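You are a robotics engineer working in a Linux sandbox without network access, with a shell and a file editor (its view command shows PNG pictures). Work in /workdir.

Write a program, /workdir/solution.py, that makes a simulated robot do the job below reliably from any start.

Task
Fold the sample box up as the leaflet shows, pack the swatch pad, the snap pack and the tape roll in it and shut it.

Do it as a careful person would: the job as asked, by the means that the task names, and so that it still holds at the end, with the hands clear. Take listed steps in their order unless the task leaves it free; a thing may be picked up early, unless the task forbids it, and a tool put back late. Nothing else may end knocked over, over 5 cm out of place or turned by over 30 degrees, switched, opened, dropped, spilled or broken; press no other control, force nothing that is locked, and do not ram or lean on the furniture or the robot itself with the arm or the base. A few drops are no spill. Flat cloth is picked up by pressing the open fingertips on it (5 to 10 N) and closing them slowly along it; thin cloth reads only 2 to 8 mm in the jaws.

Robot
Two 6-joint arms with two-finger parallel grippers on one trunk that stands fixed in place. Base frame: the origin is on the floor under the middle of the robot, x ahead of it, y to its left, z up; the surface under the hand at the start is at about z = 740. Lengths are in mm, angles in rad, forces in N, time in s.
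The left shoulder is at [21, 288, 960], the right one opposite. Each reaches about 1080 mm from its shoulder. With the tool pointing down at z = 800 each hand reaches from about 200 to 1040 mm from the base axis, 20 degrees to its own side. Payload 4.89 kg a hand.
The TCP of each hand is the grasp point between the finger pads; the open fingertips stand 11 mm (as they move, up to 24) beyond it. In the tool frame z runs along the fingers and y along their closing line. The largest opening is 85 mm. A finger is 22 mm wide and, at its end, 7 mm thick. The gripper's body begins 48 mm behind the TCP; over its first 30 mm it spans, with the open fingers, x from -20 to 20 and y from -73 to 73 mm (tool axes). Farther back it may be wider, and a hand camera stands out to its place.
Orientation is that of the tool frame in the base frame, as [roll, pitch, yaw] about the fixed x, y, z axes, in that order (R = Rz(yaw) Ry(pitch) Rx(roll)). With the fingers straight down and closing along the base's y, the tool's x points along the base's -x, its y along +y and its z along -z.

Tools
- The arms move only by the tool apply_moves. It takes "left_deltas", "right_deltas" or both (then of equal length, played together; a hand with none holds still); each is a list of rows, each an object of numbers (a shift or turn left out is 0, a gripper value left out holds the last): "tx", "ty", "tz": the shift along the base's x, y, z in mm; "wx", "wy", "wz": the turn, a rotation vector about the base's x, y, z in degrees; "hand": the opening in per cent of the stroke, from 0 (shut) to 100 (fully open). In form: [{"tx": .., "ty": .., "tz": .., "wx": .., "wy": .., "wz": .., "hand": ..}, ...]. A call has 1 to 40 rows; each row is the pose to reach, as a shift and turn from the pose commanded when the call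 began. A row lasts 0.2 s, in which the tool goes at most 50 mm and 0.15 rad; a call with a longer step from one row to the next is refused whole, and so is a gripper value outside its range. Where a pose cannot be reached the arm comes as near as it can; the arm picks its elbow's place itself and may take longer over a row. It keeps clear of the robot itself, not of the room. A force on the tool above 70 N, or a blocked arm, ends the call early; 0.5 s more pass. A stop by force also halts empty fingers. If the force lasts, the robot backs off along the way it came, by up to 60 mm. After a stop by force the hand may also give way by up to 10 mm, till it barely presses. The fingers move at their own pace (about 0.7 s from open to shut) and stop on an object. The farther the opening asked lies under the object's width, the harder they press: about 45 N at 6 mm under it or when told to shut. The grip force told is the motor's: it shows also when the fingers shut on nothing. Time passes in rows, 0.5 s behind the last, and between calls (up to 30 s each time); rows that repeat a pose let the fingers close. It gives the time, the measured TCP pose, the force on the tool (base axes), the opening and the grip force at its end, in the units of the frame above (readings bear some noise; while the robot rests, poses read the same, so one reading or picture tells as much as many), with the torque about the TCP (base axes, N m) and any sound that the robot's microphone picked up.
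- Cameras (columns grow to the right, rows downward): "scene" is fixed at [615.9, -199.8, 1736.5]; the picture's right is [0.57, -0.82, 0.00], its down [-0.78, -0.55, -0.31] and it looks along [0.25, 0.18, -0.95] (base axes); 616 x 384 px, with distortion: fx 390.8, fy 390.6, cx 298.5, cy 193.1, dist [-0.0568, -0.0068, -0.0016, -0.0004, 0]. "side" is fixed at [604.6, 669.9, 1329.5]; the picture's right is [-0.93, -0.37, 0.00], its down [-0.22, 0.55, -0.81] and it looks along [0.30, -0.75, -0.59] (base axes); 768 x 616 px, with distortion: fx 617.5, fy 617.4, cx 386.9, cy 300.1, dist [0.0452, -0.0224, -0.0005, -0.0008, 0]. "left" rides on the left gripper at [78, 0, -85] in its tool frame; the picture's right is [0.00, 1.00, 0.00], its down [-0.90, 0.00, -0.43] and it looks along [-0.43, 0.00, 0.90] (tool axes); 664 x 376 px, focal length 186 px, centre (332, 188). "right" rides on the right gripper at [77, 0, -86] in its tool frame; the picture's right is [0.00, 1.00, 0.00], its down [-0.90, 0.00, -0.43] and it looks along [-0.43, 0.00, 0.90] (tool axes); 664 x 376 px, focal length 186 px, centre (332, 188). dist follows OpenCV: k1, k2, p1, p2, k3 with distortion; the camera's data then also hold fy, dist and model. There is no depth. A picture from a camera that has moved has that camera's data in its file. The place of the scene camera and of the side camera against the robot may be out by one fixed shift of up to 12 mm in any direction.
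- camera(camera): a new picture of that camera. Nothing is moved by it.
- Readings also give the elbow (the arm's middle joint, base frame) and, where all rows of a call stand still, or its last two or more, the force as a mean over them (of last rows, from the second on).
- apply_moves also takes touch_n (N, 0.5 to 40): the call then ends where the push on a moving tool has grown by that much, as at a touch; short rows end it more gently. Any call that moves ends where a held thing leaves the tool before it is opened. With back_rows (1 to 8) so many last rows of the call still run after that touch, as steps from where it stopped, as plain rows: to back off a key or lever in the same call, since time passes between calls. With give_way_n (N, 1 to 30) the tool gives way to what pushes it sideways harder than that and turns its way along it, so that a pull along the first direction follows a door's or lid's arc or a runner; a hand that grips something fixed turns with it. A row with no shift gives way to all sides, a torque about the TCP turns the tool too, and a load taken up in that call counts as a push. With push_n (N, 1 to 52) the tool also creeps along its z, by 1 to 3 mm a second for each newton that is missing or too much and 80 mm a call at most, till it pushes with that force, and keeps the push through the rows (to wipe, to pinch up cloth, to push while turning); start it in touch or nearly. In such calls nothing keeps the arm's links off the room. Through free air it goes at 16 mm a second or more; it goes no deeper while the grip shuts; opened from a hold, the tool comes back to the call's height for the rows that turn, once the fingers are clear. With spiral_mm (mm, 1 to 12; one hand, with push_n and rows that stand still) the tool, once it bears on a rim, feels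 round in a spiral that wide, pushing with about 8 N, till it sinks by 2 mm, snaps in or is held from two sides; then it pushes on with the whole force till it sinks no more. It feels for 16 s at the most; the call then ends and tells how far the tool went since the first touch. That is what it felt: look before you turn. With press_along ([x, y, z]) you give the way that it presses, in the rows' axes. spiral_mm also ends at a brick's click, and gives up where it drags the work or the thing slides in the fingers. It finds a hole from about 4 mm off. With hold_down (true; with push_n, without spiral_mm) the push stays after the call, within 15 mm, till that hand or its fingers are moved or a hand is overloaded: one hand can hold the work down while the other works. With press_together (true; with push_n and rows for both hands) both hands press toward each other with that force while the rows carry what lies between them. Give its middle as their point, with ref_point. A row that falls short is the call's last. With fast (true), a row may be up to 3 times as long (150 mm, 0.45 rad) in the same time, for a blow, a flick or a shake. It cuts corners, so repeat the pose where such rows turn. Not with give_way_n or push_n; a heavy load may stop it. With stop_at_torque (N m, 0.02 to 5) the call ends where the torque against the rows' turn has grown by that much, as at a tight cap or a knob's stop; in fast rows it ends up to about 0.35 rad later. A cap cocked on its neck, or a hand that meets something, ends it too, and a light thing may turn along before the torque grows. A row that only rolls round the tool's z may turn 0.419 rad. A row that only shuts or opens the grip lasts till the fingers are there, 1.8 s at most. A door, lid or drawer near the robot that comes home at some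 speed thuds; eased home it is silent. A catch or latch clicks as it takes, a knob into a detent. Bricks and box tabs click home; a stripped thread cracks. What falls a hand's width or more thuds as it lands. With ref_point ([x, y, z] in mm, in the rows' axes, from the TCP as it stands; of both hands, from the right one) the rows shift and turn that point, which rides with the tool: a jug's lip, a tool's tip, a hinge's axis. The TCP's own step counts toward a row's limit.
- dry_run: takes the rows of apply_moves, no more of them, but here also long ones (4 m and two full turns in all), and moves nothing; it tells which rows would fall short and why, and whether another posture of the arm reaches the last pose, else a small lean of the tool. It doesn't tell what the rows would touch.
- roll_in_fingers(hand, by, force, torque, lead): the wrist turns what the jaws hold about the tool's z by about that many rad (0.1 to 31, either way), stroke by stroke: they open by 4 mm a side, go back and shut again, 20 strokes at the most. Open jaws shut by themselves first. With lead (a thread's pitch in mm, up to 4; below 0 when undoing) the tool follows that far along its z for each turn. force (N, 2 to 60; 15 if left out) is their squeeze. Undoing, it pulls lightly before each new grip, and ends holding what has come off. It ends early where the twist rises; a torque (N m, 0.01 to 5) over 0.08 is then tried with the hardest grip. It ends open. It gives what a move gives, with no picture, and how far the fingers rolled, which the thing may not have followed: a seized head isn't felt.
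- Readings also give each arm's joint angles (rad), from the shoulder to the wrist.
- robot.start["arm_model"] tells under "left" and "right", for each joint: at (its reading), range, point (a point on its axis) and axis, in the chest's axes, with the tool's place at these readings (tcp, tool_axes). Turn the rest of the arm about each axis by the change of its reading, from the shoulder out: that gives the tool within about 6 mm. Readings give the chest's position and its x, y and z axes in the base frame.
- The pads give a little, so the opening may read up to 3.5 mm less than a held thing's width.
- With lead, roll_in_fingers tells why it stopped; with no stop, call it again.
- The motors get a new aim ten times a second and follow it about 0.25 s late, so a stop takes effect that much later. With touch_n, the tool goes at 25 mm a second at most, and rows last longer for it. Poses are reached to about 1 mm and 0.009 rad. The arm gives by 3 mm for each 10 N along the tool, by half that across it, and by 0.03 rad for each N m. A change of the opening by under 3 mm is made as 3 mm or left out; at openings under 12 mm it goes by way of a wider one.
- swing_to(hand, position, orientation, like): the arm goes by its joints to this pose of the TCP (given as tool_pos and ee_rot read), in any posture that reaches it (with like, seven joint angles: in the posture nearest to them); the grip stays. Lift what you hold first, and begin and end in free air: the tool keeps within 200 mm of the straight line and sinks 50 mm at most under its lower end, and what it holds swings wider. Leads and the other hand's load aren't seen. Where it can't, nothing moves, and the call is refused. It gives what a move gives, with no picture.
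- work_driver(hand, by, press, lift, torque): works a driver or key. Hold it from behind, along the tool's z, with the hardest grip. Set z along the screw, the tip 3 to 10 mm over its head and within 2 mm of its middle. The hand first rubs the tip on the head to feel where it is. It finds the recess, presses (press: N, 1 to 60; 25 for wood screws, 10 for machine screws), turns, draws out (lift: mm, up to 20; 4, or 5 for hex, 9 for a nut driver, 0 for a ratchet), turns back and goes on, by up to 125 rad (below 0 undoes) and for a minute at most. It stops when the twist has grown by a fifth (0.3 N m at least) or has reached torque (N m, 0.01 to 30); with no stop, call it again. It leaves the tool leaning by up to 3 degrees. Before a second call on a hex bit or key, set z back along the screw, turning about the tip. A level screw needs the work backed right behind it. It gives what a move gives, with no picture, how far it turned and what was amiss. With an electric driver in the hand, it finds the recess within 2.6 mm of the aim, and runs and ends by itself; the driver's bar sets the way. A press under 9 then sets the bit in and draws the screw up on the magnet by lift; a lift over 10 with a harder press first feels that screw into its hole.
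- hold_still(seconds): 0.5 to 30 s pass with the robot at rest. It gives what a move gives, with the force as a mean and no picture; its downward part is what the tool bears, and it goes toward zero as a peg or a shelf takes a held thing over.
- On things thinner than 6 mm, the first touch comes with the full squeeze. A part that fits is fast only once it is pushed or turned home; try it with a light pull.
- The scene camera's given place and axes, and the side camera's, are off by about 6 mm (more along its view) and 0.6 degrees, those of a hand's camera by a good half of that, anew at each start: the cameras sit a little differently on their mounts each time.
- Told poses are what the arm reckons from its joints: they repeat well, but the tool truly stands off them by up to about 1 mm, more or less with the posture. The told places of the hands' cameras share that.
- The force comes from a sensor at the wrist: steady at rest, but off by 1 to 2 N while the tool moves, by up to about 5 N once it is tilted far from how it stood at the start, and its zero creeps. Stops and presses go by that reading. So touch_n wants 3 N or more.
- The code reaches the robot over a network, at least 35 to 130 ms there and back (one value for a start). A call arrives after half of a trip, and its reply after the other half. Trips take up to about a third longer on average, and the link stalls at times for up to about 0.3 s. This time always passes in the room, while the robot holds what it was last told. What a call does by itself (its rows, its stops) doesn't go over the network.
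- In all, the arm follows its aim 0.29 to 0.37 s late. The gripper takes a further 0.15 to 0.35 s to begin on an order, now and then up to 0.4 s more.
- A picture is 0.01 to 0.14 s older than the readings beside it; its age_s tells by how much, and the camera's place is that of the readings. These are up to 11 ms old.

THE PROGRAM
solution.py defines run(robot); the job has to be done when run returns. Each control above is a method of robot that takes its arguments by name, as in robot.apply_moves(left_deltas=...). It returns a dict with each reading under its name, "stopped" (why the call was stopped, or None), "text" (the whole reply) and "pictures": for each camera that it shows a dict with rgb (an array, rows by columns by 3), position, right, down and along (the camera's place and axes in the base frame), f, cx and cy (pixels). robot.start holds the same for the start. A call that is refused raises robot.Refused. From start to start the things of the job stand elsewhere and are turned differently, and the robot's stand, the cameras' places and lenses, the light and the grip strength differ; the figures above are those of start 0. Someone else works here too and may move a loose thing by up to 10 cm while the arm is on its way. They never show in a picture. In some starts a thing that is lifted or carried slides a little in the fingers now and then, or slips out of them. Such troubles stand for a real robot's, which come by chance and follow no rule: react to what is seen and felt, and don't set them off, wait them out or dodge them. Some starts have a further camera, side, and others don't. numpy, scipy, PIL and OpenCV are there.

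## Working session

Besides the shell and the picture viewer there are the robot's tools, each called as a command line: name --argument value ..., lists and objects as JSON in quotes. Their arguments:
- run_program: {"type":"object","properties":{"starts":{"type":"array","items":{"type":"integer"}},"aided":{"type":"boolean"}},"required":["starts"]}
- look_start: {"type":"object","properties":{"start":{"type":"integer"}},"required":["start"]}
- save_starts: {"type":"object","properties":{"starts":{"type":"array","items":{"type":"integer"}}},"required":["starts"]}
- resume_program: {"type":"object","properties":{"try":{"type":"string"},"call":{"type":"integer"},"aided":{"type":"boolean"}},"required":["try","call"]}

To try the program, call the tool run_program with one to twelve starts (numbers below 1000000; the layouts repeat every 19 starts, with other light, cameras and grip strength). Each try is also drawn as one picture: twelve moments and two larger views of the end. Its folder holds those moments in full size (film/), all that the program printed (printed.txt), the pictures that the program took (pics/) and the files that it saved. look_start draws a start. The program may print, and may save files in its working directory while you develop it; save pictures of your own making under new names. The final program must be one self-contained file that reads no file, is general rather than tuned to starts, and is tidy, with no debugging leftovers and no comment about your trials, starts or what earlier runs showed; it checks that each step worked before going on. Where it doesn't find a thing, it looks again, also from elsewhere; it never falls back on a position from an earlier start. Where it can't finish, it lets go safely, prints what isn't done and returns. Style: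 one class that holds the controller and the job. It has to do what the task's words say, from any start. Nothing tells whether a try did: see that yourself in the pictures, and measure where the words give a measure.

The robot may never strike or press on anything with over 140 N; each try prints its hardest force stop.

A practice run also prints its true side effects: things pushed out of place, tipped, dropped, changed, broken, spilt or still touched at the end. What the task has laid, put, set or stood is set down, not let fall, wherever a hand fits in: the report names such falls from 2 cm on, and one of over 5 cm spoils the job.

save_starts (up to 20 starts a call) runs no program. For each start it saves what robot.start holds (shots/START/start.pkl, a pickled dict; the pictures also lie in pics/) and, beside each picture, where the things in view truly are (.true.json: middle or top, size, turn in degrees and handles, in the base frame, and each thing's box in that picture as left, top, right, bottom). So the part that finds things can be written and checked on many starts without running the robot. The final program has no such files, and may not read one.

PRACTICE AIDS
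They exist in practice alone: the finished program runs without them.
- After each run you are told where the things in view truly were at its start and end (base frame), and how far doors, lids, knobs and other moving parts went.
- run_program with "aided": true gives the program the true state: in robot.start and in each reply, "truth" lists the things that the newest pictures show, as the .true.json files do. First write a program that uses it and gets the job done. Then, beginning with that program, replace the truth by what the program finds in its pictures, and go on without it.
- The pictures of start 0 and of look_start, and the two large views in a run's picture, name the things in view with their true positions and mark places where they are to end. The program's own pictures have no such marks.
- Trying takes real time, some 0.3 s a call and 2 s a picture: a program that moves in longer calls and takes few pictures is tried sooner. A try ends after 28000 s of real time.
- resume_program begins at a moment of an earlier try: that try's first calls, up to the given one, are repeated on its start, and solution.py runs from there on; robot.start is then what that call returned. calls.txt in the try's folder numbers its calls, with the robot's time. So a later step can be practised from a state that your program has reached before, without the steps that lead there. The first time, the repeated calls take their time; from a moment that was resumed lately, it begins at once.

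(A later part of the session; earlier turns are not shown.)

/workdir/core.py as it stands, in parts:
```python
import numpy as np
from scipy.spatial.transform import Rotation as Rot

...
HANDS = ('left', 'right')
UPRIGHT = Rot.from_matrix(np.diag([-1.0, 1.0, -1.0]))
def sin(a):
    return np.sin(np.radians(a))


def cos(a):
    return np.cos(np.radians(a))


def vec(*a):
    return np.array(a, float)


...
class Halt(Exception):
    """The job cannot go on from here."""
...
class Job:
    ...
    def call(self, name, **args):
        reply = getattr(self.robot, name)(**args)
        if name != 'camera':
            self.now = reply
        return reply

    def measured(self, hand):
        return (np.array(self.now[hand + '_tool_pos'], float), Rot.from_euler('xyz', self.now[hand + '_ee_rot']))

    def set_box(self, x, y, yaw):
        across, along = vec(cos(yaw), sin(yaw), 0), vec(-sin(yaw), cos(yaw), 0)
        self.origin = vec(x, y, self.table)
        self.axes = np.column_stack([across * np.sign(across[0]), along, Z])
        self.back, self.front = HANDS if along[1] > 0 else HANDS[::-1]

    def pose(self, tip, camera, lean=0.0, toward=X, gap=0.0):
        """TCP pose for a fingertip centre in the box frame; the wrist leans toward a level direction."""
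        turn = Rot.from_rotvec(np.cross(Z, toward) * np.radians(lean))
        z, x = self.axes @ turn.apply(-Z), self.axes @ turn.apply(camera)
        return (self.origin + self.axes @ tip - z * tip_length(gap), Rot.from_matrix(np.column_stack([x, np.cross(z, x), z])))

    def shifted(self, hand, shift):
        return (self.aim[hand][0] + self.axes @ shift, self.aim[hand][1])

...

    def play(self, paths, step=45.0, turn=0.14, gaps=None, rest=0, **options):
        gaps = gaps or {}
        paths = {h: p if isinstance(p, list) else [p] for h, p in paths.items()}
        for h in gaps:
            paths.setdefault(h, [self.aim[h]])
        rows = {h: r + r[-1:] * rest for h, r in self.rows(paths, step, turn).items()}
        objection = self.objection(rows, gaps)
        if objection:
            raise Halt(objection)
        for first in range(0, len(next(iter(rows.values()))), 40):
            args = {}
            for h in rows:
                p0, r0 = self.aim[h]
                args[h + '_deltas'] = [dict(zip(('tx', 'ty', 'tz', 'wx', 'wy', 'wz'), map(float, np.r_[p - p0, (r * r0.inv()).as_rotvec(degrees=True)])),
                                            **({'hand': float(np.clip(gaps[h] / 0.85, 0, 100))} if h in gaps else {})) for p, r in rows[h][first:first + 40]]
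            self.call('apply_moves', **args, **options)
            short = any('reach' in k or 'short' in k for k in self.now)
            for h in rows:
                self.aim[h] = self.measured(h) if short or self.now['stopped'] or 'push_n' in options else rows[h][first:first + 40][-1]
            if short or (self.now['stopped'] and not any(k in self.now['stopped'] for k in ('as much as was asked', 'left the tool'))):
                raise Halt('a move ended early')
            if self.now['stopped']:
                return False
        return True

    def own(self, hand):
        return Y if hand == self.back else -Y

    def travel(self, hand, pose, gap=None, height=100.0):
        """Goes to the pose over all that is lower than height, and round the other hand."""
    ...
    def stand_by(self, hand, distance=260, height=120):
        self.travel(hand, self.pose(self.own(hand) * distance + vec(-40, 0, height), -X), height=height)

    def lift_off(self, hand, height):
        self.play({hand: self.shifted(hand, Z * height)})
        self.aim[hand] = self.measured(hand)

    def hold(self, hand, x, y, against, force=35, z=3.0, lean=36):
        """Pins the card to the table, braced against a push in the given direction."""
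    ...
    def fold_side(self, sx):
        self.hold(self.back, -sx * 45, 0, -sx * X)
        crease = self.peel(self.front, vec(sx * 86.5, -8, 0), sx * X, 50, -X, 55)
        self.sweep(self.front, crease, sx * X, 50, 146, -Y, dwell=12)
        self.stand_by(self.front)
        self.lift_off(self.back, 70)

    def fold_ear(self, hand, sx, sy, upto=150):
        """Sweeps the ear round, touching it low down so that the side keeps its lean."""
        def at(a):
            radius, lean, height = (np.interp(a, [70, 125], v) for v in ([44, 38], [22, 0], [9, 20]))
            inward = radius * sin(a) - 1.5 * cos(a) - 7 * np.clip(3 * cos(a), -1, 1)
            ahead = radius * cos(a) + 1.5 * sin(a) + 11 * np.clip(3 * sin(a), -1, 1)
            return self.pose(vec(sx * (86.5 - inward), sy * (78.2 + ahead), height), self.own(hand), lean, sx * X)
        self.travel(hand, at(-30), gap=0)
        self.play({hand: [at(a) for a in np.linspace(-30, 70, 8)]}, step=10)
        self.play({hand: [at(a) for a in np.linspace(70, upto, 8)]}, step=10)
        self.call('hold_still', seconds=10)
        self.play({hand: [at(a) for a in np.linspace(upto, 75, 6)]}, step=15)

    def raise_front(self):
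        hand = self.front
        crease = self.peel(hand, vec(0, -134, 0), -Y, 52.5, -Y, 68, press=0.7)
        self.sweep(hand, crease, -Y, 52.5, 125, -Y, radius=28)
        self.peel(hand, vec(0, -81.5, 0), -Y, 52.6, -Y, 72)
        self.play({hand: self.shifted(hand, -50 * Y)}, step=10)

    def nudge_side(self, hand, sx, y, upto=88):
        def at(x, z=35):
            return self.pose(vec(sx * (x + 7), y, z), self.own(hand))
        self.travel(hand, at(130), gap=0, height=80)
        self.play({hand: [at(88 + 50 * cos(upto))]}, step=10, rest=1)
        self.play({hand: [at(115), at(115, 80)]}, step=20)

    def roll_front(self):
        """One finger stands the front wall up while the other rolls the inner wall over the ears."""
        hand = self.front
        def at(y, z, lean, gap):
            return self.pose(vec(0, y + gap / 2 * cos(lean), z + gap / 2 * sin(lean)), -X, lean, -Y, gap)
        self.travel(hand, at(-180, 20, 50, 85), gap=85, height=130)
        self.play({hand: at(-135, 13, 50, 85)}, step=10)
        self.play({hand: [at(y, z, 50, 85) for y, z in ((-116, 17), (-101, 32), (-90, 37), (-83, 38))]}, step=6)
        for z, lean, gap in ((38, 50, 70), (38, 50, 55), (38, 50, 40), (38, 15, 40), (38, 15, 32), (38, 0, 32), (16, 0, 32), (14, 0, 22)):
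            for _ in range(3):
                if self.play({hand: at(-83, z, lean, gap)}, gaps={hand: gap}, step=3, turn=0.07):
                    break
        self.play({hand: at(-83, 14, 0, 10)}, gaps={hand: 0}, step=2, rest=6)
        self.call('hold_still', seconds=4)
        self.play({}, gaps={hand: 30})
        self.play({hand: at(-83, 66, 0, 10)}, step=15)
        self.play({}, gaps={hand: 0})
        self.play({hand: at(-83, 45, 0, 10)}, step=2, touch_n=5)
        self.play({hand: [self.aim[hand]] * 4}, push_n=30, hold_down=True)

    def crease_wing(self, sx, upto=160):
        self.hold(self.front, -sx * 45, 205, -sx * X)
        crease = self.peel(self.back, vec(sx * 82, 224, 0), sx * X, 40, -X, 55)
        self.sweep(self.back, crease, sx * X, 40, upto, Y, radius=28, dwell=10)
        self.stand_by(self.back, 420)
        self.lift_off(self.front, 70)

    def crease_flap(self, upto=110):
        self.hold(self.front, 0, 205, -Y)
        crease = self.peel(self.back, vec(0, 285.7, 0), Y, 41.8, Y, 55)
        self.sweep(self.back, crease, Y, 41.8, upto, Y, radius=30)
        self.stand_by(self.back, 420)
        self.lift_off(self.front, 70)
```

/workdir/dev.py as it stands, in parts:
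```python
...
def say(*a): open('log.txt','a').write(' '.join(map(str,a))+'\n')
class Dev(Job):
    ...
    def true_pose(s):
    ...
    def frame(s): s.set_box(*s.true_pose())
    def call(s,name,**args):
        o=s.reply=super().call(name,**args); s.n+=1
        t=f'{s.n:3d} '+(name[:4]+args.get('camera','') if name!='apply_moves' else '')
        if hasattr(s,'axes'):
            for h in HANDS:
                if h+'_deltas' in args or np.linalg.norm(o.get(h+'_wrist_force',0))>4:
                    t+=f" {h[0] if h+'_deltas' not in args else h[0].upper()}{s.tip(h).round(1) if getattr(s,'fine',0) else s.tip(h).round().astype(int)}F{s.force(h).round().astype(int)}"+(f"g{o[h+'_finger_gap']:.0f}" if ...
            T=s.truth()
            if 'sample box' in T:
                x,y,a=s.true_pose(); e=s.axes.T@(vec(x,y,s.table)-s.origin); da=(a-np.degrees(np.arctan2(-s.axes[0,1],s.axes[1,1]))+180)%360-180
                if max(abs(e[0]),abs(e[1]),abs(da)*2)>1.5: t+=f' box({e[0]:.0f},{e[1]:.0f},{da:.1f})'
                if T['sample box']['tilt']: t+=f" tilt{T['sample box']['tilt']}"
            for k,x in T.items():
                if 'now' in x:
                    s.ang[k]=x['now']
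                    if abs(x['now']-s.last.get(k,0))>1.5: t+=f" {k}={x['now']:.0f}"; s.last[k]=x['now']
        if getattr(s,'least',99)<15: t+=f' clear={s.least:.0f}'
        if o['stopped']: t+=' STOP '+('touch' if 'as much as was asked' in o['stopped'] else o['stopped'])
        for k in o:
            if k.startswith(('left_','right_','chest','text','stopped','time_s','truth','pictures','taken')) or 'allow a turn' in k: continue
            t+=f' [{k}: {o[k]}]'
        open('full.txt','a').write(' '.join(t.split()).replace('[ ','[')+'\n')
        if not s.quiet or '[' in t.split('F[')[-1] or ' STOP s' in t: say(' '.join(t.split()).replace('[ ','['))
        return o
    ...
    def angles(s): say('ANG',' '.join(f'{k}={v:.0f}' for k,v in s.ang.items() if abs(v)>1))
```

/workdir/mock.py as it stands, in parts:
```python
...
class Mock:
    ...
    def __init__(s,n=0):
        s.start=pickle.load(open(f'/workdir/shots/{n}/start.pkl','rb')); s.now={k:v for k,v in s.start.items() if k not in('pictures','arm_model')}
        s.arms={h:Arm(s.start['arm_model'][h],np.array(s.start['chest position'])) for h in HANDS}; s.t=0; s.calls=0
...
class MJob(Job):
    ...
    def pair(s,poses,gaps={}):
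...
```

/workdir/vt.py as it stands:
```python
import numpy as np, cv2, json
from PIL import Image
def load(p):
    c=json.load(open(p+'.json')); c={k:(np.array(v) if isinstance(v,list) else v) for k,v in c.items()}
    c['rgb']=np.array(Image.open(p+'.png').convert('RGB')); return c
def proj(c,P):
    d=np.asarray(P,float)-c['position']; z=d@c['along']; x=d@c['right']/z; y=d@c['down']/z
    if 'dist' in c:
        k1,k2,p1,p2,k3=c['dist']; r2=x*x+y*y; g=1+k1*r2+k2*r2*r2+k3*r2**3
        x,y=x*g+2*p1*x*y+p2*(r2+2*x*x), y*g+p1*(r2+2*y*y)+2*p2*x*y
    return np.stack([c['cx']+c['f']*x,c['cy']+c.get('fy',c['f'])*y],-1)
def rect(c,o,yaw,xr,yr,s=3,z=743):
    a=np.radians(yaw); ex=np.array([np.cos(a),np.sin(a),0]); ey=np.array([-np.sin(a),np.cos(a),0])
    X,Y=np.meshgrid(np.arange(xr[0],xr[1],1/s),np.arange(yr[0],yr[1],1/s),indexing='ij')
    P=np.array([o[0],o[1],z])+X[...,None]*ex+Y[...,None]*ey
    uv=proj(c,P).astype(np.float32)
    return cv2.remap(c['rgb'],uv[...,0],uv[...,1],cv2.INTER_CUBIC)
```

run_program --starts '[5]' --aided true

```text
start 5: the program crashed; ended at 304 s after 130 calls; force stops 0; side effects: trim box inner is still touched; picture: runs/037_start5/film.png
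truly, at the start (base frame, mm): sample box middle [711.0, -153.0, 741.0], turned 1.0 degrees; swatch pad middle [892.0, 331.0, 749.0], turned 13.0 degrees; sample box inside top [710.0, -151.0, 743.0], turned 1.0 degrees; snap pack middle [946.0, -335.0, 749.0], turned -39.0 degrees; tape roll middle [912.0, -209.0, 750.0], turned 45.0 degrees; sample box inner wall middle [713.0, -317.0, 741.0], turned to -0.0 degrees (shut 90.0, open 0.0); sample box left front ear middle [600.0, -262.0, 741.0], turned to -0.0 degrees (shut 90.0, open 0.0); sample box wall top middle [712.0, -289.0, 741.0], turned to -0.0 degrees (shut 90.0, open 0.0); sample box front wall middle [712.0, -260.0, 741.0], turned to -0.0 degrees (shut 90.0, open 0.0); sample box lid flap middle [706.0, 154.0, 741.0], turned to 0.0 degrees (shut 90.0, open 0.0); sample box lid middle [707.0, 57.0, 741.0], turned to 0.0 degrees (shut 90.0, open 0.0); sample box left lid wing middle [606.0, 58.0, 741.0], turned to 0.0 degrees (shut 90.0, open 0.0); sample box left side middle [598.0, -154.0, 741.0], turned to 0.0 degrees (shut 90.0, open 0.0); sample box right front ear middle [824.0, -258.0, 741.0], turned to -0.0 degrees (shut 90.0, open 0.0); sample box right lid wing middle [809.0, 61.0, 741.0], turned to 0.0 degrees (shut 90.0, open 0.0); sample box back wall middle [709.0, -45.0, 741.0], turned to -0.0 degrees (shut 90.0, open 0.0)
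truly, at the end (base frame, mm): sample box middle [710.0, -151.0, 741.0], turned 1.0 degrees; swatch pad middle [892.0, 331.0, 749.0], turned 13.0 degrees; sample box inside top [710.0, -150.0, 743.0], turned 1.0 degrees; snap pack middle [946.0, -335.0, 749.0], turned -39.0 degrees; tape roll middle [912.0, -209.0, 750.0], turned 45.0 degrees; sample box inner wall middle [711.0, -247.0, 787.0], turned to 58.5 degrees (shut 90.0, open 0.0); sample box wall top middle [712.0, -272.0, 776.0], turned to 66.5 degrees (shut 90.0, open 0.0); sample box front wall middle [711.0, -253.0, 757.0], turned to 37.8 degrees (shut 90.0, open 0.0); sample box right front ear middle [769.0, -226.0, 768.0], turned to 96.6 degrees (shut 90.0, open 0.0); sample box left front ear middle [653.0, -227.0, 768.0], turned to 96.9 degrees (shut 90.0, open 0.0); sample box right side middle [797.0, -150.0, 767.0], turned to 89.0 degrees (shut 90.0, open 0.0); sample box left side middle [623.0, -152.0, 767.0], turned to 88.9 degrees (shut 90.0, open 0.0); sample box back wall middle [709.0, -44.0, 742.0], turned to 0.0 degrees (shut 90.0, open 0.0); sample box left back ear middle [622.0, -46.0, 767.0], turned to -0.6 degrees (shut 90.0, open 0.0); sample box right back ear middle [797.0, -44.0, 767.0], turned to -0.7 degrees (shut 90.0, open 0.0); sample box lid middle [708.0, 58.0, 742.0], turned to -0.0 degrees (shut 90.0, open 0.0)
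truly, parts that move: sample box inner wall turns from 90 (shut) to 0 (open) degrees: -0 at the start, -0.4 to 82.1 on the way, 58.5 at the end; sample box left front ear turns from 90 (shut) to 0 (open) degrees: -0 at the start, -8.2 to 145.5 on the way, 96.9 at the end; sample box wall top turns from 90 (shut) to 0 (open) degrees: -0 at the start, -0.5 to 107.8 on the way, 66.5 at the end; sample box front wall turns from 90 (shut) to 0 (open) degrees: -0 at the start, -0 to 90.8 on the way, 37.8 at the end; sample box lid flap turns from 90 (shut) to 0 (open) degrees: 0 at the start, 0 to 0 on the way, 0 at the end; sample box lid turns from 90 (shut) to 0 (open) degrees: 0 at the start, 0 to 0 on the way, -0 at the end; sample box left lid wing turns from 90 (shut) to 0 (open) degrees: 0 at the start, 0 to 0 on the way, 0 at the end; sample box left side turns from 90 (shut) to 0 (open) degrees: 0 at the start, 0 to 138.5 on the way, 88.9 at the end
Traceback (most recent call last):
  File "solution.py", line 13, in run
    for sx in (1,-1): d.fold_ear(B,sx,1,158); d.frame(); d.angles()
                      ~~~~~~~~~~^^^^^^^^^^^^
  File "/workdir/core.py", line 288, in fold_ear
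    self.travel(hand, at(-30), gap=0)
    ~~~~~~~~~~~^^^^^^^^^^^^^^^^^^^^^^
  File "/workdir/core.py", line 209, in travel
    raise Halt('no free way for the %s arm' % hand)
core.Halt: no free way for the left arm
```

```bash
cd /workdir && ./L | sed 's/ [lr]\[[^]]*\]F\[[^]]*\]//'
```

```text
/workdir/runs/037_start5
ANG IW=5 WT=54 FW=34 Lfe=86 Rfe=84 Ls=82 Rs=81
ANG IW=58 WT=67 FW=38 Lfe=94 Rfe=94 Ls=89 Rs=89
128
    self.travel(hand, at(-30), gap=0)
    ~~~~~~~~~~~^^^^^^^^^^^^^^^^^^^^^^
  File "/workdir/core.py", line 209, in travel
    raise Halt('no free way for the %s arm' % hand)
core.Halt: no free way for the left arm
```

```bash
cd /workdir && ./FL 111 128
```

```text
111 R[0 -153 53]F[-1 -1 0]g85
112 R[0 -108 46]F[-1 -1 0]g85
113 R[0 -56 71]F[-1 -5 -2]g85 WT=52 FW=86 Rfe=91 Lfe=90
114 R[0 -61 66]F[-2 -3 1]g71 WT=49
115 R[0 -66 59]F[0 -3 1]g55 WT=52
116 R[0 -70 54]F[-1 -2 1]g38 WT=55 FW=88 Rfe=95 Lfe=94
117 R[0 -64 46]F[-1 -1 6]g39 WT=82 IW=13 FW=91 Rfe=99 Lfe=99 Ls=88 Rs=88
118 R[0 -68 44]F[-1 0 4]g32 WT=88 Rfe=97 Lfe=97
119 R[0 -66 41]F[0 -1 5]g32 WT=98 IW=15 Rfe=94 Lfe=94 Ls=91 Rs=91
120 R[0 -67 18]F[0 1 4]g33 IW=45 Lfe=93
121 R[0 -71 16]F[-1 2 5]g24 IW=60 Rfe=90 Lfe=91
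122 R[0 -74 16]F[0 11 4]g20 WT=87 IW=77 FW=89
123 hold r[0 -75 17]F[-1 7 4]g19 WT=84 IW=82 Ls=90
124 R[1 -75 17]F[1 2 1]g30 IW=78 WT=79 Rs=88
125 R[-1 -78 67]F[0 0 0]g30 IW=48 WT=55 FW=52 Rfe=84 Lfe=86 Ls=83 Rs=82
126 R[0 -79 68]F[-1 -2 3]g7 IW=46 FW=46
127 R[0 -78 59]F[0 0 2] IW=51 WT=69 FW=38 Rfe=91 Lfe=91 Ls=85 Rs=85 STOP touch
128 R[0 -78 54]F[-6 1 27] IW=58 WT=67 Rfe=94 Lfe=94 Ls=89 Rs=89
```

```bash
cd /workdir && cat > solution.py <<'E'
import sys; sys.path.insert(0,'/workdir')
from dev import *
def run(robot):
    d=Dev(robot); d.frame(); F,B=d.front,d.back; d.fine=1
    def at(y,z,lean=0,x=0): return d.pose(vec(x,y,z),-X,lean,-Y,10)
    d.aim[F]=d.pose(vec(0,-67,16),-X,0,-Y,32)
    d.play({F:at(-68,6)},gaps={F:30},step=2)
    for k in range(3):
        d.play({F:at(-76,6)},gaps={F:0},step=2,rest=3)
        d.play({F:at(-78,9)},step=1,rest=2)
        if d.now[F+'_finger_gap']<12: break
        d.play({F:at(-68,6)},gaps={F:30},step=3)
    d.angles()
E
```

```text
(no output)
```

resume_program --try "037_start5" --call 120 --aided true

```text
start 5: the program ran to its end; ended at 290 s after 3 calls; force stops 0; side effects: trim box is still touched; trim box front is still touched; trim box inner is still touched; picture: runs/038_start5/film.png
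truly, at the start (base frame, mm): sample box middle [711.0, -153.0, 741.0], turned 1.0 degrees; swatch pad middle [892.0, 331.0, 749.0], turned 13.0 degrees; sample box inside top [710.0, -151.0, 743.0], turned 1.0 degrees; snap pack middle [946.0, -335.0, 749.0], turned -39.0 degrees; tape roll middle [912.0, -209.0, 750.0], turned 45.0 degrees; sample box inner wall middle [713.0, -317.0, 741.0], turned to -0.0 degrees (shut 90.0, open 0.0); sample box left front ear middle [600.0, -262.0, 741.0], turned to -0.0 degrees (shut 90.0, open 0.0); sample box wall top middle [712.0, -289.0, 741.0], turned to -0.0 degrees (shut 90.0, open 0.0); sample box front wall middle [712.0, -260.0, 741.0], turned to -0.0 degrees (shut 90.0, open 0.0); sample box lid flap middle [706.0, 154.0, 741.0], turned to 0.0 degrees (shut 90.0, open 0.0); sample box lid middle [707.0, 57.0, 741.0], turned to 0.0 degrees (shut 90.0, open 0.0); sample box left lid wing middle [606.0, 58.0, 741.0], turned to 0.0 degrees (shut 90.0, open 0.0); sample box left side middle [598.0, -154.0, 741.0], turned to 0.0 degrees (shut 90.0, open 0.0); sample box right front ear middle [824.0, -258.0, 741.0], turned to -0.0 degrees (shut 90.0, open 0.0); sample box right lid wing middle [809.0, 61.0, 741.0], turned to 0.0 degrees (shut 90.0, open 0.0); sample box back wall middle [709.0, -45.0, 741.0], turned to -0.0 degrees (shut 90.0, open 0.0)
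truly, at the end (base frame, mm): sample box middle [710.0, -150.0, 741.0], turned 1.0 degrees; swatch pad middle [892.0, 331.0, 749.0], turned 13.0 degrees; sample box inside top [710.0, -149.0, 743.0], turned 1.0 degrees; snap pack middle [946.0, -335.0, 749.0], turned -39.0 degrees; tape roll middle [912.0, -209.0, 750.0], turned 45.0 degrees; sample box inner wall middle [711.0, -226.0, 769.0], turned to 107.6 degrees (shut 90.0, open 0.0); sample box front wall middle [711.0, -232.0, 767.0], turned to 89.9 degrees (shut 90.0, open 0.0); sample box wall top middle [711.0, -229.0, 794.0], turned to 72.6 degrees (shut 90.0, open 0.0); sample box back wall middle [709.0, -43.0, 741.0], turned to 0.0 degrees (shut 90.0, open 0.0); sample box right front ear middle [769.0, -228.0, 768.0], turned to 89.6 degrees (shut 90.0, open 0.0); sample box left front ear middle [653.0, -229.0, 768.0], turned to 89.6 degrees (shut 90.0, open 0.0); sample box left back ear middle [622.0, -45.0, 767.0], turned to -0.6 degrees (shut 90.0, open 0.0); sample box right back ear middle [797.0, -43.0, 767.0], turned to -0.7 degrees (shut 90.0, open 0.0); sample box left side middle [623.0, -151.0, 767.0], turned to 88.4 degrees (shut 90.0, open 0.0); sample box right side middle [797.0, -150.0, 767.0], turned to 88.4 degrees (shut 90.0, open 0.0); sample box lid middle [708.0, 59.0, 742.0], turned to -0.0 degrees (shut 90.0, open 0.0)
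truly, parts that move: sample box inner wall turns from 90 (shut) to 0 (open) degrees: -0 at the start, -0.4 to 108 on the way, 107.6 at the end; sample box left front ear turns from 90 (shut) to 0 (open) degrees: -0 at the start, -8.2 to 145.5 on the way, 89.6 at the end; sample box wall top turns from 90 (shut) to 0 (open) degrees: -0 at the start, -0.5 to 107.8 on the way, 72.6 at the end; sample box front wall turns from 90 (shut) to 0 (open) degrees: -0 at the start, -0 to 90.8 on the way, 89.9 at the end; sample box lid flap turns from 90 (shut) to 0 (open) degrees: 0 at the start, 0 to 0 on the way, 0 at the end; sample box lid turns from 90 (shut) to 0 (open) degrees: 0 at the start, 0 to 0 on the way, -0 at the end; sample box left lid wing turns from 90 (shut) to 0 (open) degrees: 0 at the start, 0 to 0 on the way, 0 at the end; sample box left side turns from 90 (shut) to 0 (open) degrees: 0 at the start, 0 to 138.5 on the way, 88.4 at the end
```

```bash
cd /workdir && ./L | sed 's/ [lr]\[[^]]*\]F\[[^]]*\]//'
```

```text
/workdir/runs/038_start5
1 R[0.8 -68.1 8.6]F[2 0 1]g30 IW=56 FW=90 WT=98 Rfe=91 Lfe=91 Ls=91 Rs=91 STOP stopped in row 5 (right hand): the held thing left the tool; the commanded pose is now the measured one
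2 R[0.7 -78.3 8.9]F[-1 -5 6]g9 IW=108 WT=72 Lfe=90 Ls=88 Rs=88
3 R[0.7 -78.4 8.9]F[3 0 1]g9
ANG IW=108 FW=90 WT=73 Rfe=90 Lfe=90 Ls=88 Rs=88
```

```bash
cd /workdir && python3 - <<'E'
s=open('core.py').read()
a=s.index("    def play(self"); b=s.index("    def own(self")
s=s[:a]+'''    def play(self, paths, step=45.0, turn=0.14, gaps=None, rest=0, loaded=False, **options):
        """Moves the hands along their paths; False if that ended at a touch or at the loss of the load."""
        gaps = gaps or {}
        paths = {h: p if isinstance(p, list) else [p] for h, p in paths.items()}
        for h in gaps:
            paths.setdefault(h, [self.aim[h]])
        rows = {h: r + r[-1:] * rest for h, r in self.rows(paths, step, turn).items()}
        objection = self.objection(rows, gaps)
        if objection:
            raise Halt(objection)
        first, count = 0, len(next(iter(rows.values())))
        while first < count:
            args, last = {}, min(first + 40, count)
            for h in rows:
                p0, r0 = self.aim[h]
                grip = {'hand': float(np.clip(gaps[h] / 0.85, 0, 100))} if h in gaps else {}
                deltas = [np.r_[p - p0, (r * r0.inv()).as_rotvec(degrees=True)] for p, r in rows[h][first:last]]
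                args[h + '_deltas'] = [dict(zip(('tx', 'ty', 'tz', 'wx', 'wy', 'wz'), map(float, d)), **grip) for d in deltas]
            stop = self.call('apply_moves', **args, **options)['stopped']
            short = any('reach' in key or 'short' in key for key in self.now)
            for h in rows:
                self.aim[h] = self.measured(h) if short or stop or 'push_n' in options else rows[h][last - 1]
            if stop and ('as much as was asked' in stop or loaded and 'left the tool' in stop):
                return False
            if short or stop and 'left the tool' not in stop:
                raise Halt('a move ended early')
            row = re.search(r'row (\\d+)', stop or '')
            first = first + max(1, int(row.group(1)) - 1) if row else last
        return True

'''+s[b:]
s=s.replace("import numpy as np\n","import re\n\nimport numpy as np\n",1)
a=s.index("        for z, lean, gap in ((38, 50, 70)"); b=s.index("        self.call('hold_still', seconds=4)")
s=s[:a]+'''        for z, lean, gap in ((38, 50, 70), (38, 50, 55), (38, 50, 40), (38, 15, 40), (38, 15, 32), (38, 0, 32), (7, 0, 32)):
            self.play({hand: at(-83, z, lean, gap)}, gaps={hand: gap}, step=3, turn=0.07)
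        self.play({hand: at(-82, 7, 0, 10)}, gaps={hand: 0}, step=2.5, rest=4)
'''+s[b:]
s=s.replace("def fold_ear(self, hand, sx, sy, upto=150):","def fold_ear(self, hand, sx, sy, upto=150, tilt=16):").replace("[22, 0], [9, 20]","[tilt, 0], [9, 20]")
open('core.py','w').write(s)
E
sed -i 's/d.fold_ear(B,sx,1,158)/d.fold_ear(B,sx,1,158,5)/' solution.py; cat > solution.py <<'E'
import sys; sys.path.insert(0,'/workdir')
from dev import *
def run(robot):
    d=Dev(robot); d.frame(); F,B=d.front,d.back
    d.quiet=True
    d.stand_by(F)
    for sx in (-1,1): d.fold_side(sx); d.frame()
    d.hold(B,0,55,Y)
    for sx in (1,-1): d.fold_ear(F,sx,-1); d.frame(); d.nudge_side(F,sx,-40)
    d.raise_front(); d.frame(); d.angles()
    d.roll_front(); d.angles(); say(d.n)
    d.lift_off(B,70); d.frame()
    d.play({F:d.shifted(F,vec(0,70,0))},push_n=10,hold_down=True,step=8); d.frame()
    d.play({F:[d.aim[F]]*3},push_n=30,hold_down=True); d.frame()
    for sx in (1,-1): d.fold_ear(B,sx,1,158,5); d.frame(); d.angles()
    d.stand_by(B,420); d.lift_off(F,50); say(d.n)
    for sx in (1,-1): d.frame(); d.crease_wing(sx)
    say(d.n); d.frame(); d.crease_flap(); d.angles()
E
```

```text
(no output)
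```

run_program --starts '[5]' --aided true

```text
start 5: the program crashed; ended at 316 s after 137 calls; force stops 0; side effects: trim box roll is still touched; picture: runs/039_start5/film.png
truly, at the start (base frame, mm): sample box middle [711.0, -153.0, 741.0], turned 1.0 degrees; swatch pad middle [892.0, 331.0, 749.0], turned 13.0 degrees; sample box inside top [710.0, -151.0, 743.0], turned 1.0 degrees; snap pack middle [946.0, -335.0, 749.0], turned -39.0 degrees; tape roll middle [912.0, -209.0, 750.0], turned 45.0 degrees; sample box inner wall middle [713.0, -317.0, 741.0], turned to -0.0 degrees (shut 90.0, open 0.0); sample box left front ear middle [600.0, -262.0, 741.0], turned to -0.0 degrees (shut 90.0, open 0.0); sample box wall top middle [712.0, -289.0, 741.0], turned to -0.0 degrees (shut 90.0, open 0.0); sample box front wall middle [712.0, -260.0, 741.0], turned to -0.0 degrees (shut 90.0, open 0.0); sample box lid flap middle [706.0, 154.0, 741.0], turned to 0.0 degrees (shut 90.0, open 0.0); sample box lid middle [707.0, 57.0, 741.0], turned to 0.0 degrees (shut 90.0, open 0.0); sample box left lid wing middle [606.0, 58.0, 741.0], turned to 0.0 degrees (shut 90.0, open 0.0); sample box left side middle [598.0, -154.0, 741.0], turned to 0.0 degrees (shut 90.0, open 0.0); sample box right front ear middle [824.0, -258.0, 741.0], turned to -0.0 degrees (shut 90.0, open 0.0); sample box right lid wing middle [809.0, 61.0, 741.0], turned to 0.0 degrees (shut 90.0, open 0.0); sample box back wall middle [709.0, -45.0, 741.0], turned to -0.0 degrees (shut 90.0, open 0.0)
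truly, at the end (base frame, mm): sample box middle [710.0, -151.0, 742.0], turned 1.0 degrees; swatch pad middle [892.0, 331.0, 749.0], turned 13.0 degrees; sample box inside top [710.0, -149.0, 743.0], turned 1.0 degrees; snap pack middle [946.0, -335.0, 749.0], turned -39.0 degrees; tape roll middle [912.0, -209.0, 750.0], turned 45.0 degrees; sample box wall top middle [711.0, -229.0, 793.0], turned to 90.1 degrees (shut 90.0, open 0.0); sample box inner wall middle [711.0, -226.0, 767.0], turned to 89.1 degrees (shut 90.0, open 0.0); sample box front wall middle [711.0, -233.0, 767.0], turned to 89.7 degrees (shut 90.0, open 0.0); sample box right front ear middle [768.0, -229.0, 767.0], turned to 89.6 degrees (shut 90.0, open 0.0); sample box left front ear middle [653.0, -230.0, 767.0], turned to 89.6 degrees (shut 90.0, open 0.0); sample box back wall middle [708.0, -44.0, 742.0], turned to -0.0 degrees (shut 90.0, open 0.0); sample box left back ear middle [621.0, -45.0, 767.0], turned to -0.6 degrees (shut 90.0, open 0.0); sample box right back ear middle [796.0, -43.0, 767.0], turned to -0.7 degrees (shut 90.0, open 0.0); sample box left side middle [623.0, -152.0, 767.0], turned to 89.2 degrees (shut 90.0, open 0.0); sample box right side middle [797.0, -150.0, 767.0], turned to 89.2 degrees (shut 90.0, open 0.0); sample box lid middle [707.0, 58.0, 742.0], turned to -0.0 degrees (shut 90.0, open 0.0)
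truly, parts that move: sample box inner wall turns from 90 (shut) to 0 (open) degrees: -0 at the start, -0.2 to 108.8 on the way, 89.1 at the end; sample box left front ear turns from 90 (shut) to 0 (open) degrees: -0 at the start, -7.7 to 144.6 on the way, 89.6 at the end; sample box wall top turns from 90 (shut) to 0 (open) degrees: -0 at the start, -0.4 to 108.5 on the way, 90.1 at the end; sample box front wall turns from 90 (shut) to 0 (open) degrees: -0 at the start, -0 to 90.8 on the way, 89.7 at the end; sample box lid flap turns from 90 (shut) to 0 (open) degrees: 0 at the start, 0 to 0 on the way, 0 at the end; sample box lid turns from 90 (shut) to 0 (open) degrees: 0 at the start, 0 to 0 on the way, -0 at the end; sample box left lid wing turns from 90 (shut) to 0 (open) degrees: 0 at the start, 0 to 0 on the way, 0 at the end; sample box left side turns from 90 (shut) to 0 (open) degrees: 0 at the start, 0 to 138.3 on the way, 89.2 at the end
Traceback (most recent call last):
  File "solution.py", line 13, in run
    d.play({F:d.shifted(F,vec(0,70,0))},push_n=10,hold_down=True,step=8); d.frame()
    ~~~~~~^^^^^^^^^^^^^^^^^^^^^^^^^^^^^^^^^^^^^^^^^^^^^^^^^^^^^^^^^^^^^^
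  File "/workdir/core.py", line 171, in play
    raise Halt(objection)
core.Halt: the arms would come too close
```

```bash
cd /workdir && ./L | sed 's/ [lr]\[[^]]*\]F\[[^]]*\]//'
```

```text
/workdir/runs/039_start5
ANG IW=4 WT=54 FW=34 Lfe=86 Rfe=86 Ls=82 Rs=82
127 R[1 -67 43]F[-1 2 3]g33 WT=98 Rfe=94 Lfe=94 Ls=91 Rs=91 STOP stopped in row 4 (right hand): the held thing left the tool; the commanded pose is now the measured one
135 R[0 -79 55]F[0 0 0] WT=81 IW=98 STOP touch [heard: click, click]
ANG IW=91 WT=88 FW=90 Lfe=90 Rfe=90 Ls=89 Rs=89
136
    d.play({F:d.shifted(F,vec(0,70,0))},push_n=10,hold_down=True,step=8); d.frame()
    ~~~~~~^^^^^^^^^^^^^^^^^^^^^^^^^^^^^^^^^^^^^^^^^^^^^^^^^^^^^^^^^^^^^^
  File "/workdir/core.py", line 171, in play
    raise Halt(objection)
core.Halt: the arms would come too close
```

```bash
cd /workdir && cp solution.py seq3.py && cat > solution.py <<'E'
import sys; sys.path.insert(0,'/workdir')
from dev import *
def run(robot):
    d=Dev(robot); d.frame(); F,B=d.front,d.back
    d.quiet=True
    d.lift_off(B,70); d.frame()
    for sx in (1,-1): d.fold_ear(B,sx,1,158,5); d.frame(); d.angles()
    d.stand_by(B,420); d.lift_off(F,50); say(d.n)
    for sx in (1,-1): d.frame(); d.crease_wing(sx)
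    say(d.n); d.frame(); d.crease_flap(); d.angles()
E
```

```text
(no output)
```

resume_program --try "039_start5" --call 136 --aided true

```text
start 5: the program crashed; ended at 317 s after 2 calls; force stops 0; side effects: trim box roll is still touched; picture: runs/040_start5/film.png
truly, at the start (base frame, mm): sample box middle [711.0, -153.0, 741.0], turned 1.0 degrees; swatch pad middle [892.0, 331.0, 749.0], turned 13.0 degrees; sample box inside top [710.0, -151.0, 743.0], turned 1.0 degrees; snap pack middle [946.0, -335.0, 749.0], turned -39.0 degrees; tape roll middle [912.0, -209.0, 750.0], turned 45.0 degrees; sample box inner wall middle [713.0, -317.0, 741.0], turned to -0.0 degrees (shut 90.0, open 0.0); sample box left front ear middle [600.0, -262.0, 741.0], turned to -0.0 degrees (shut 90.0, open 0.0); sample box wall top middle [712.0, -289.0, 741.0], turned to -0.0 degrees (shut 90.0, open 0.0); sample box front wall middle [712.0, -260.0, 741.0], turned to -0.0 degrees (shut 90.0, open 0.0); sample box lid flap middle [706.0, 154.0, 741.0], turned to 0.0 degrees (shut 90.0, open 0.0); sample box lid middle [707.0, 57.0, 741.0], turned to 0.0 degrees (shut 90.0, open 0.0); sample box left lid wing middle [606.0, 58.0, 741.0], turned to 0.0 degrees (shut 90.0, open 0.0); sample box left side middle [598.0, -154.0, 741.0], turned to 0.0 degrees (shut 90.0, open 0.0); sample box right front ear middle [824.0, -258.0, 741.0], turned to -0.0 degrees (shut 90.0, open 0.0); sample box right lid wing middle [809.0, 61.0, 741.0], turned to 0.0 degrees (shut 90.0, open 0.0); sample box back wall middle [709.0, -45.0, 741.0], turned to -0.0 degrees (shut 90.0, open 0.0)
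truly, at the end (base frame, mm): sample box middle [710.0, -151.0, 742.0], turned 1.0 degrees; swatch pad middle [892.0, 331.0, 749.0], turned 13.0 degrees; sample box inside top [710.0, -149.0, 743.0], turned 1.0 degrees; snap pack middle [946.0, -335.0, 749.0], turned -39.0 degrees; tape roll middle [912.0, -209.0, 750.0], turned 45.0 degrees; sample box wall top middle [711.0, -229.0, 793.0], turned to 90.2 degrees (shut 90.0, open 0.0); sample box inner wall middle [711.0, -226.0, 767.0], turned to 89.0 degrees (shut 90.0, open 0.0); sample box front wall middle [711.0, -233.0, 767.0], turned to 89.7 degrees (shut 90.0, open 0.0); sample box right front ear middle [768.0, -229.0, 767.0], turned to 89.6 degrees (shut 90.0, open 0.0); sample box left front ear middle [653.0, -230.0, 767.0], turned to 89.6 degrees (shut 90.0, open 0.0); sample box right side middle [797.0, -150.0, 767.0], turned to 89.2 degrees (shut 90.0, open 0.0); sample box left side middle [623.0, -152.0, 767.0], turned to 89.2 degrees (shut 90.0, open 0.0); sample box back wall middle [708.0, -44.0, 742.0], turned to -0.0 degrees (shut 90.0, open 0.0); sample box left back ear middle [621.0, -45.0, 767.0], turned to -0.6 degrees (shut 90.0, open 0.0); sample box right back ear middle [796.0, -43.0, 767.0], turned to -0.7 degrees (shut 90.0, open 0.0); sample box lid middle [707.0, 58.0, 742.0], turned to -0.0 degrees (shut 90.0, open 0.0)
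truly, parts that move: sample box inner wall turns from 90 (shut) to 0 (open) degrees: -0 at the start, -0.2 to 108.8 on the way, 89 at the end; sample box left front ear turns from 90 (shut) to 0 (open) degrees: -0 at the start, -7.7 to 144.6 on the way, 89.6 at the end; sample box wall top turns from 90 (shut) to 0 (open) degrees: -0 at the start, -0.4 to 108.5 on the way, 90.2 at the end; sample box front wall turns from 90 (shut) to 0 (open) degrees: -0 at the start, -0 to 90.8 on the way, 89.7 at the end; sample box lid flap turns from 90 (shut) to 0 (open) degrees: 0 at the start, 0 to 0 on the way, 0 at the end; sample box lid turns from 90 (shut) to 0 (open) degrees: 0 at the start, 0 to 0 on the way, -0 at the end; sample box left lid wing turns from 90 (shut) to 0 (open) degrees: 0 at the start, 0 to 0 on the way, 0 at the end; sample box left side turns from 90 (shut) to 0 (open) degrees: 0 at the start, 0 to 138.3 on the way, 89.2 at the end
Traceback (most recent call last):
  File "solution.py", line 7, in run
    for sx in (1,-1): d.fold_ear(B,sx,1,158,5); d.frame(); d.angles()
                      ~~~~~~~~~~^^^^^^^^^^^^^^
  File "/workdir/core.py", line 295, in fold_ear
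    self.travel(hand, at(-30), gap=0)
    ~~~~~~~~~~~^^^^^^^^^^^^^^^^^^^^^^
  File "/workdir/core.py", line 216, in travel
    raise Halt('no free way for the %s arm' % hand)
core.Halt: no free way for the left arm
```

```bash
cd /workdir && ./L | sed 's/ [lr]\[[^]]*\]F\[[^]]*\]//'; ./FL 1 16
```

```text
/workdir/runs/040_start5
    self.travel(hand, at(-30), gap=0)
    ~~~~~~~~~~~^^^^^^^^^^^^^^^^^^^^^^
  File "/workdir/core.py", line 216, in travel
    raise Halt('no free way for the %s arm' % hand)
core.Halt: no free way for the left arm
1 L[-3 45 61]F[-1 1 0] WT=90 IW=89 FW=90 Rfe=90 Lfe=90 Ls=89 Rs=89
2 L[-4 45 103]F[-1 2 0]cat: /workdir/runs/040_start5/log.txt: No such file or directory
```

```bash
cd /workdir && cat > t2.py <<'E'
from mock import *
for bx,by in ((710,-151),(710,-80),(740,-80),(620,-80)):
  j=MJob(Mock(5)); j.set_box(bx,by,1); F,B=j.front,j.back
  def ear(sx,sy,a,tilt=5):
    radius, lean, height = (np.interp(a, [70, 125], v) for v in ([44, 38], [tilt, 0], [9, 20]))
    inward = radius * sin(a) - 1.5 * cos(a) - 7 * np.clip(3 * cos(a), -1, 1)
    ahead = radius * cos(a) + 1.5 * sin(a) + 11 * np.clip(3 * sin(a), -1, 1)
    return j.pose(vec(sx * (86.5 - inward), sy * (78.2 + ahead), height), Y, lean, sx * X)
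  for nm,h in (('vert-X',j.pose(vec(0,-78,54),-X)),('lean15',j.pose(vec(0,-78,54),-X,15,-Y)),('lean25',j.pose(vec(0,-78,54),-X,25,-Y))):
    print(bx,by,nm,[ (lambda r:r if isinstance(r,str) else r[0])(j.pair({F:h,B:ear(sx,1,a)})) for sx in (1,-1) for a in (-30,90,158)])
print(j.pair({F:j.pose(vec(0,-78,54),-X),B:ear(-1,1,158)}))
E
python3 t2.py
```

```text
710 -151 vert-X [119, 70, 45, 104, 70, 45]
710 -151 lean15 [139, 90, 62, 139, 90, 62]
710 -151 lean25 [152, 104, 75, 152, 104, 75]
710 -80 vert-X [119, 70, 45, 115, 70, 45]
710 -80 lean15 [139, 90, 62, 139, 90, 62]
710 -80 lean25 [152, 104, 75, 152, 104, 75]
740 -80 vert-X [119, 70, 45, 115, 70, 45]
740 -80 lean15 [139, 90, 62, 139, 90, 62]
740 -80 lean25 [152, 104, 75, 152, 104, 75]
620 -80 vert-X [119, 70, 45, 115, 70, 45]
620 -80 lean15 [139, 90, 62, 139, 90, 62]
620 -80 lean25 [152, 104, 75, 152, 104, 75]
(45, 20, array([-64.,  55., 134.]), 15, array([  0., -32., 128.]))
```

```bash
cd /workdir && cat > t2.py <<'E'
from mock import *
class J(MJob):
    def objection(s,rows,gaps):
        r=super().objection(rows,gaps)
        if r: print(r,s.least)
        return r
    def call(s,name,**a):
        if name=='apply_moves': return super().call(name,**a)
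j=J(Mock(5)); j.set_box(710,-151,1); F,B=j.front,j.back
j.stand_by(F); j.hold(B,0,55,Y); j.travel(F,j.pose(vec(0,-78,54),-X),gap=0); j.lift_off(B,70)
j.fold_ear(B,1,1,158,5)
E
python3 t2.py 2>&1 | tail -22 | head -12
```

```text
a pose is out of reach of the left arm 51.193252765031076
a pose is out of reach of the left arm 47.69132449444233
a pose is out of reach of the left arm 51.193252765031076
a pose is out of reach of the left arm 51.193252765031076
a pose is out of reach of the left arm 51.193252765031076
a pose is out of reach of the left arm 51.193252765031076
a pose is out of reach of the left arm 51.193252765031076
a pose is out of reach of the left arm 51.193252765031076
a pose is out of reach of the left arm 51.193252765031076
a pose is out of reach of the left arm 51.193252765031076
Traceback (most recent call last):
  File "/workdir/t2.py", line 11, in <module>
```

```bash
cd /workdir && cat > t3.py <<'E'
from vt import *
import pickle,sys
ims=[]
for n in range(19):
    c=pickle.load(open(f'shots/{n}/start.pkl','rb'))['pictures']['scene']; c={k:(np.array(v) if isinstance(v,list) else v) for k,v in c.items()}
    im=rect(c,(0,0),0,(400,1200),(-750,650),s=0.28,z=740)[::-1,::-1].copy()
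    cv2.putText(im,str(n),(3,14),0,0.5,(255,0,0))
    for x in (500,600,700,1000): cv2.line(im,(0,int((1200-x)*.28)),(8,int((1200-x)*.28)),(255,0,0))
    ims.append(im)
ims.append(ims[0]*0)
Image.fromarray(np.vstack([np.hstack(ims[i:i+4]) for i in range(0,20,4)])).save('v/a.png')
print({k:v for k,v in c.items() if k!='rgb'})
E
python3 t3.py
```

```text
{'position': array([ 510.7,  182. , 1753.3]), 'right': array([-0.4522, -0.8919,  0.    ]), 'down': array([-0.8268,  0.4191, -0.3752]), 'along': array([ 0.3346, -0.1696, -0.927 ]), 'f': 461.1, 'cx': 298.5, 'cy': 193.1, 'fy': 460.9, 'dist': array([-0.0568, -0.0068, -0.0016, -0.0004,  0.    ]), 'model': 'radial', 'age_s': 0.035}
```

View /workdir/v/a.png

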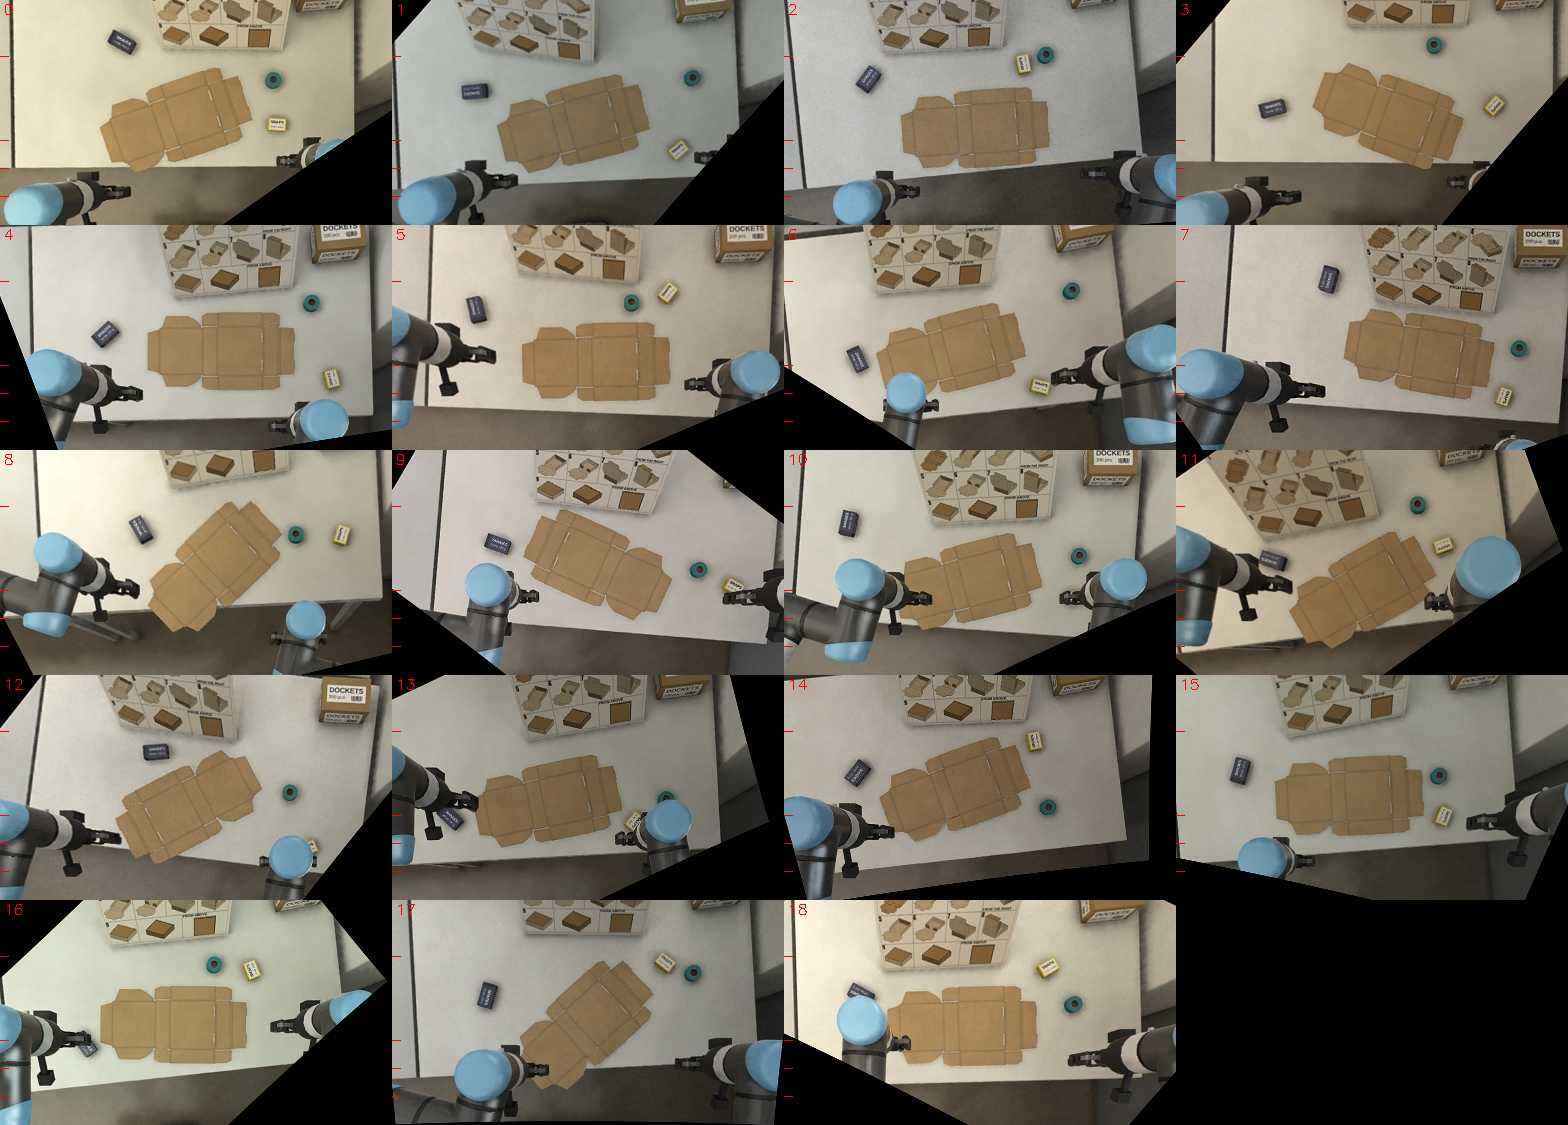

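```bash
cd /workdir && cat >> core.py <<'E'

    def drag(self, x, y, yaw):
        """Slides the flat blank to a new place under two fingertips."""
        start = vec(*self.origin[:2], self.yaw)
        way = vec(x, y, self.yaw + (yaw - self.yaw + 180) % 360 - 180) - start
        turn = Rot.from_rotvec(-Y * np.radians(15)) * UPRIGHT
        def at(hand, share, h):
            x, y, yaw = start + way * share
            reach = 107 * self.own(hand)[1]
            return (vec(x - reach * sin(yaw), y + reach * cos(yaw), self.table + h) - turn.apply(vec(11, 0, 24)), turn)
        depth = {}
        for hand in HANDS:
            self.travel(hand, at(hand, 0, 12), gap=0, height=60)
        for hand in HANDS:
            self.play({hand: at(hand, 0, -5)}, step=2, touch_n=5)
            depth[hand] = self.aim[hand][0][2] - at(hand, 0, 0)[0][2] - 3.5
        self.play({h: at(h, 0, depth[h]) for h in HANDS}, step=2)
        self.play({h: [at(h, share, depth[h]) for share in np.linspace(0, 1, 6)] for h in HANDS}, step=10, rest=1)
        self.play({h: [at(h, 1, 8), at(h, 1, 60)] for h in HANDS}, step=15)
        self.set_box(x, y, yaw)
E
sed -i 's/        self.origin = vec(x, y, self.table)/        self.origin, self.yaw = vec(x, y, self.table), yaw/' core.py
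cat > solution.py <<'E'
import sys; sys.path.insert(0,'/workdir')
from dev import *
def run(robot):
    d=Dev(robot); d.frame(); F,B=d.front,d.back
    d.quiet=True
    d.stand_by(F); d.stand_by(B)
    d.drag(635,-80,-2); say(d.true_pose()); d.frame()
    d.stand_by(F)
    for sx in (-1,1): d.fold_side(sx); d.frame()
    d.hold(B,0,55,Y)
    for sx in (1,-1): d.fold_ear(F,sx,-1); d.frame(); d.nudge_side(F,sx,-40)
    d.raise_front(); d.frame(); d.angles()
    d.roll_front(); d.angles(); say(d.n)
    d.lift_off(B,70); d.frame()
    for sx in (1,-1): d.fold_ear(B,sx,1,158,5); d.frame(); d.angles()
    d.stand_by(B,420); d.lift_off(F,50); say(d.n)
    for sx in (1,-1): d.frame(); d.crease_wing(sx)
    say(d.n); d.frame(); d.crease_flap(); d.angles()
E
cp solution.py seq3.py
```

```text
(no output)
```

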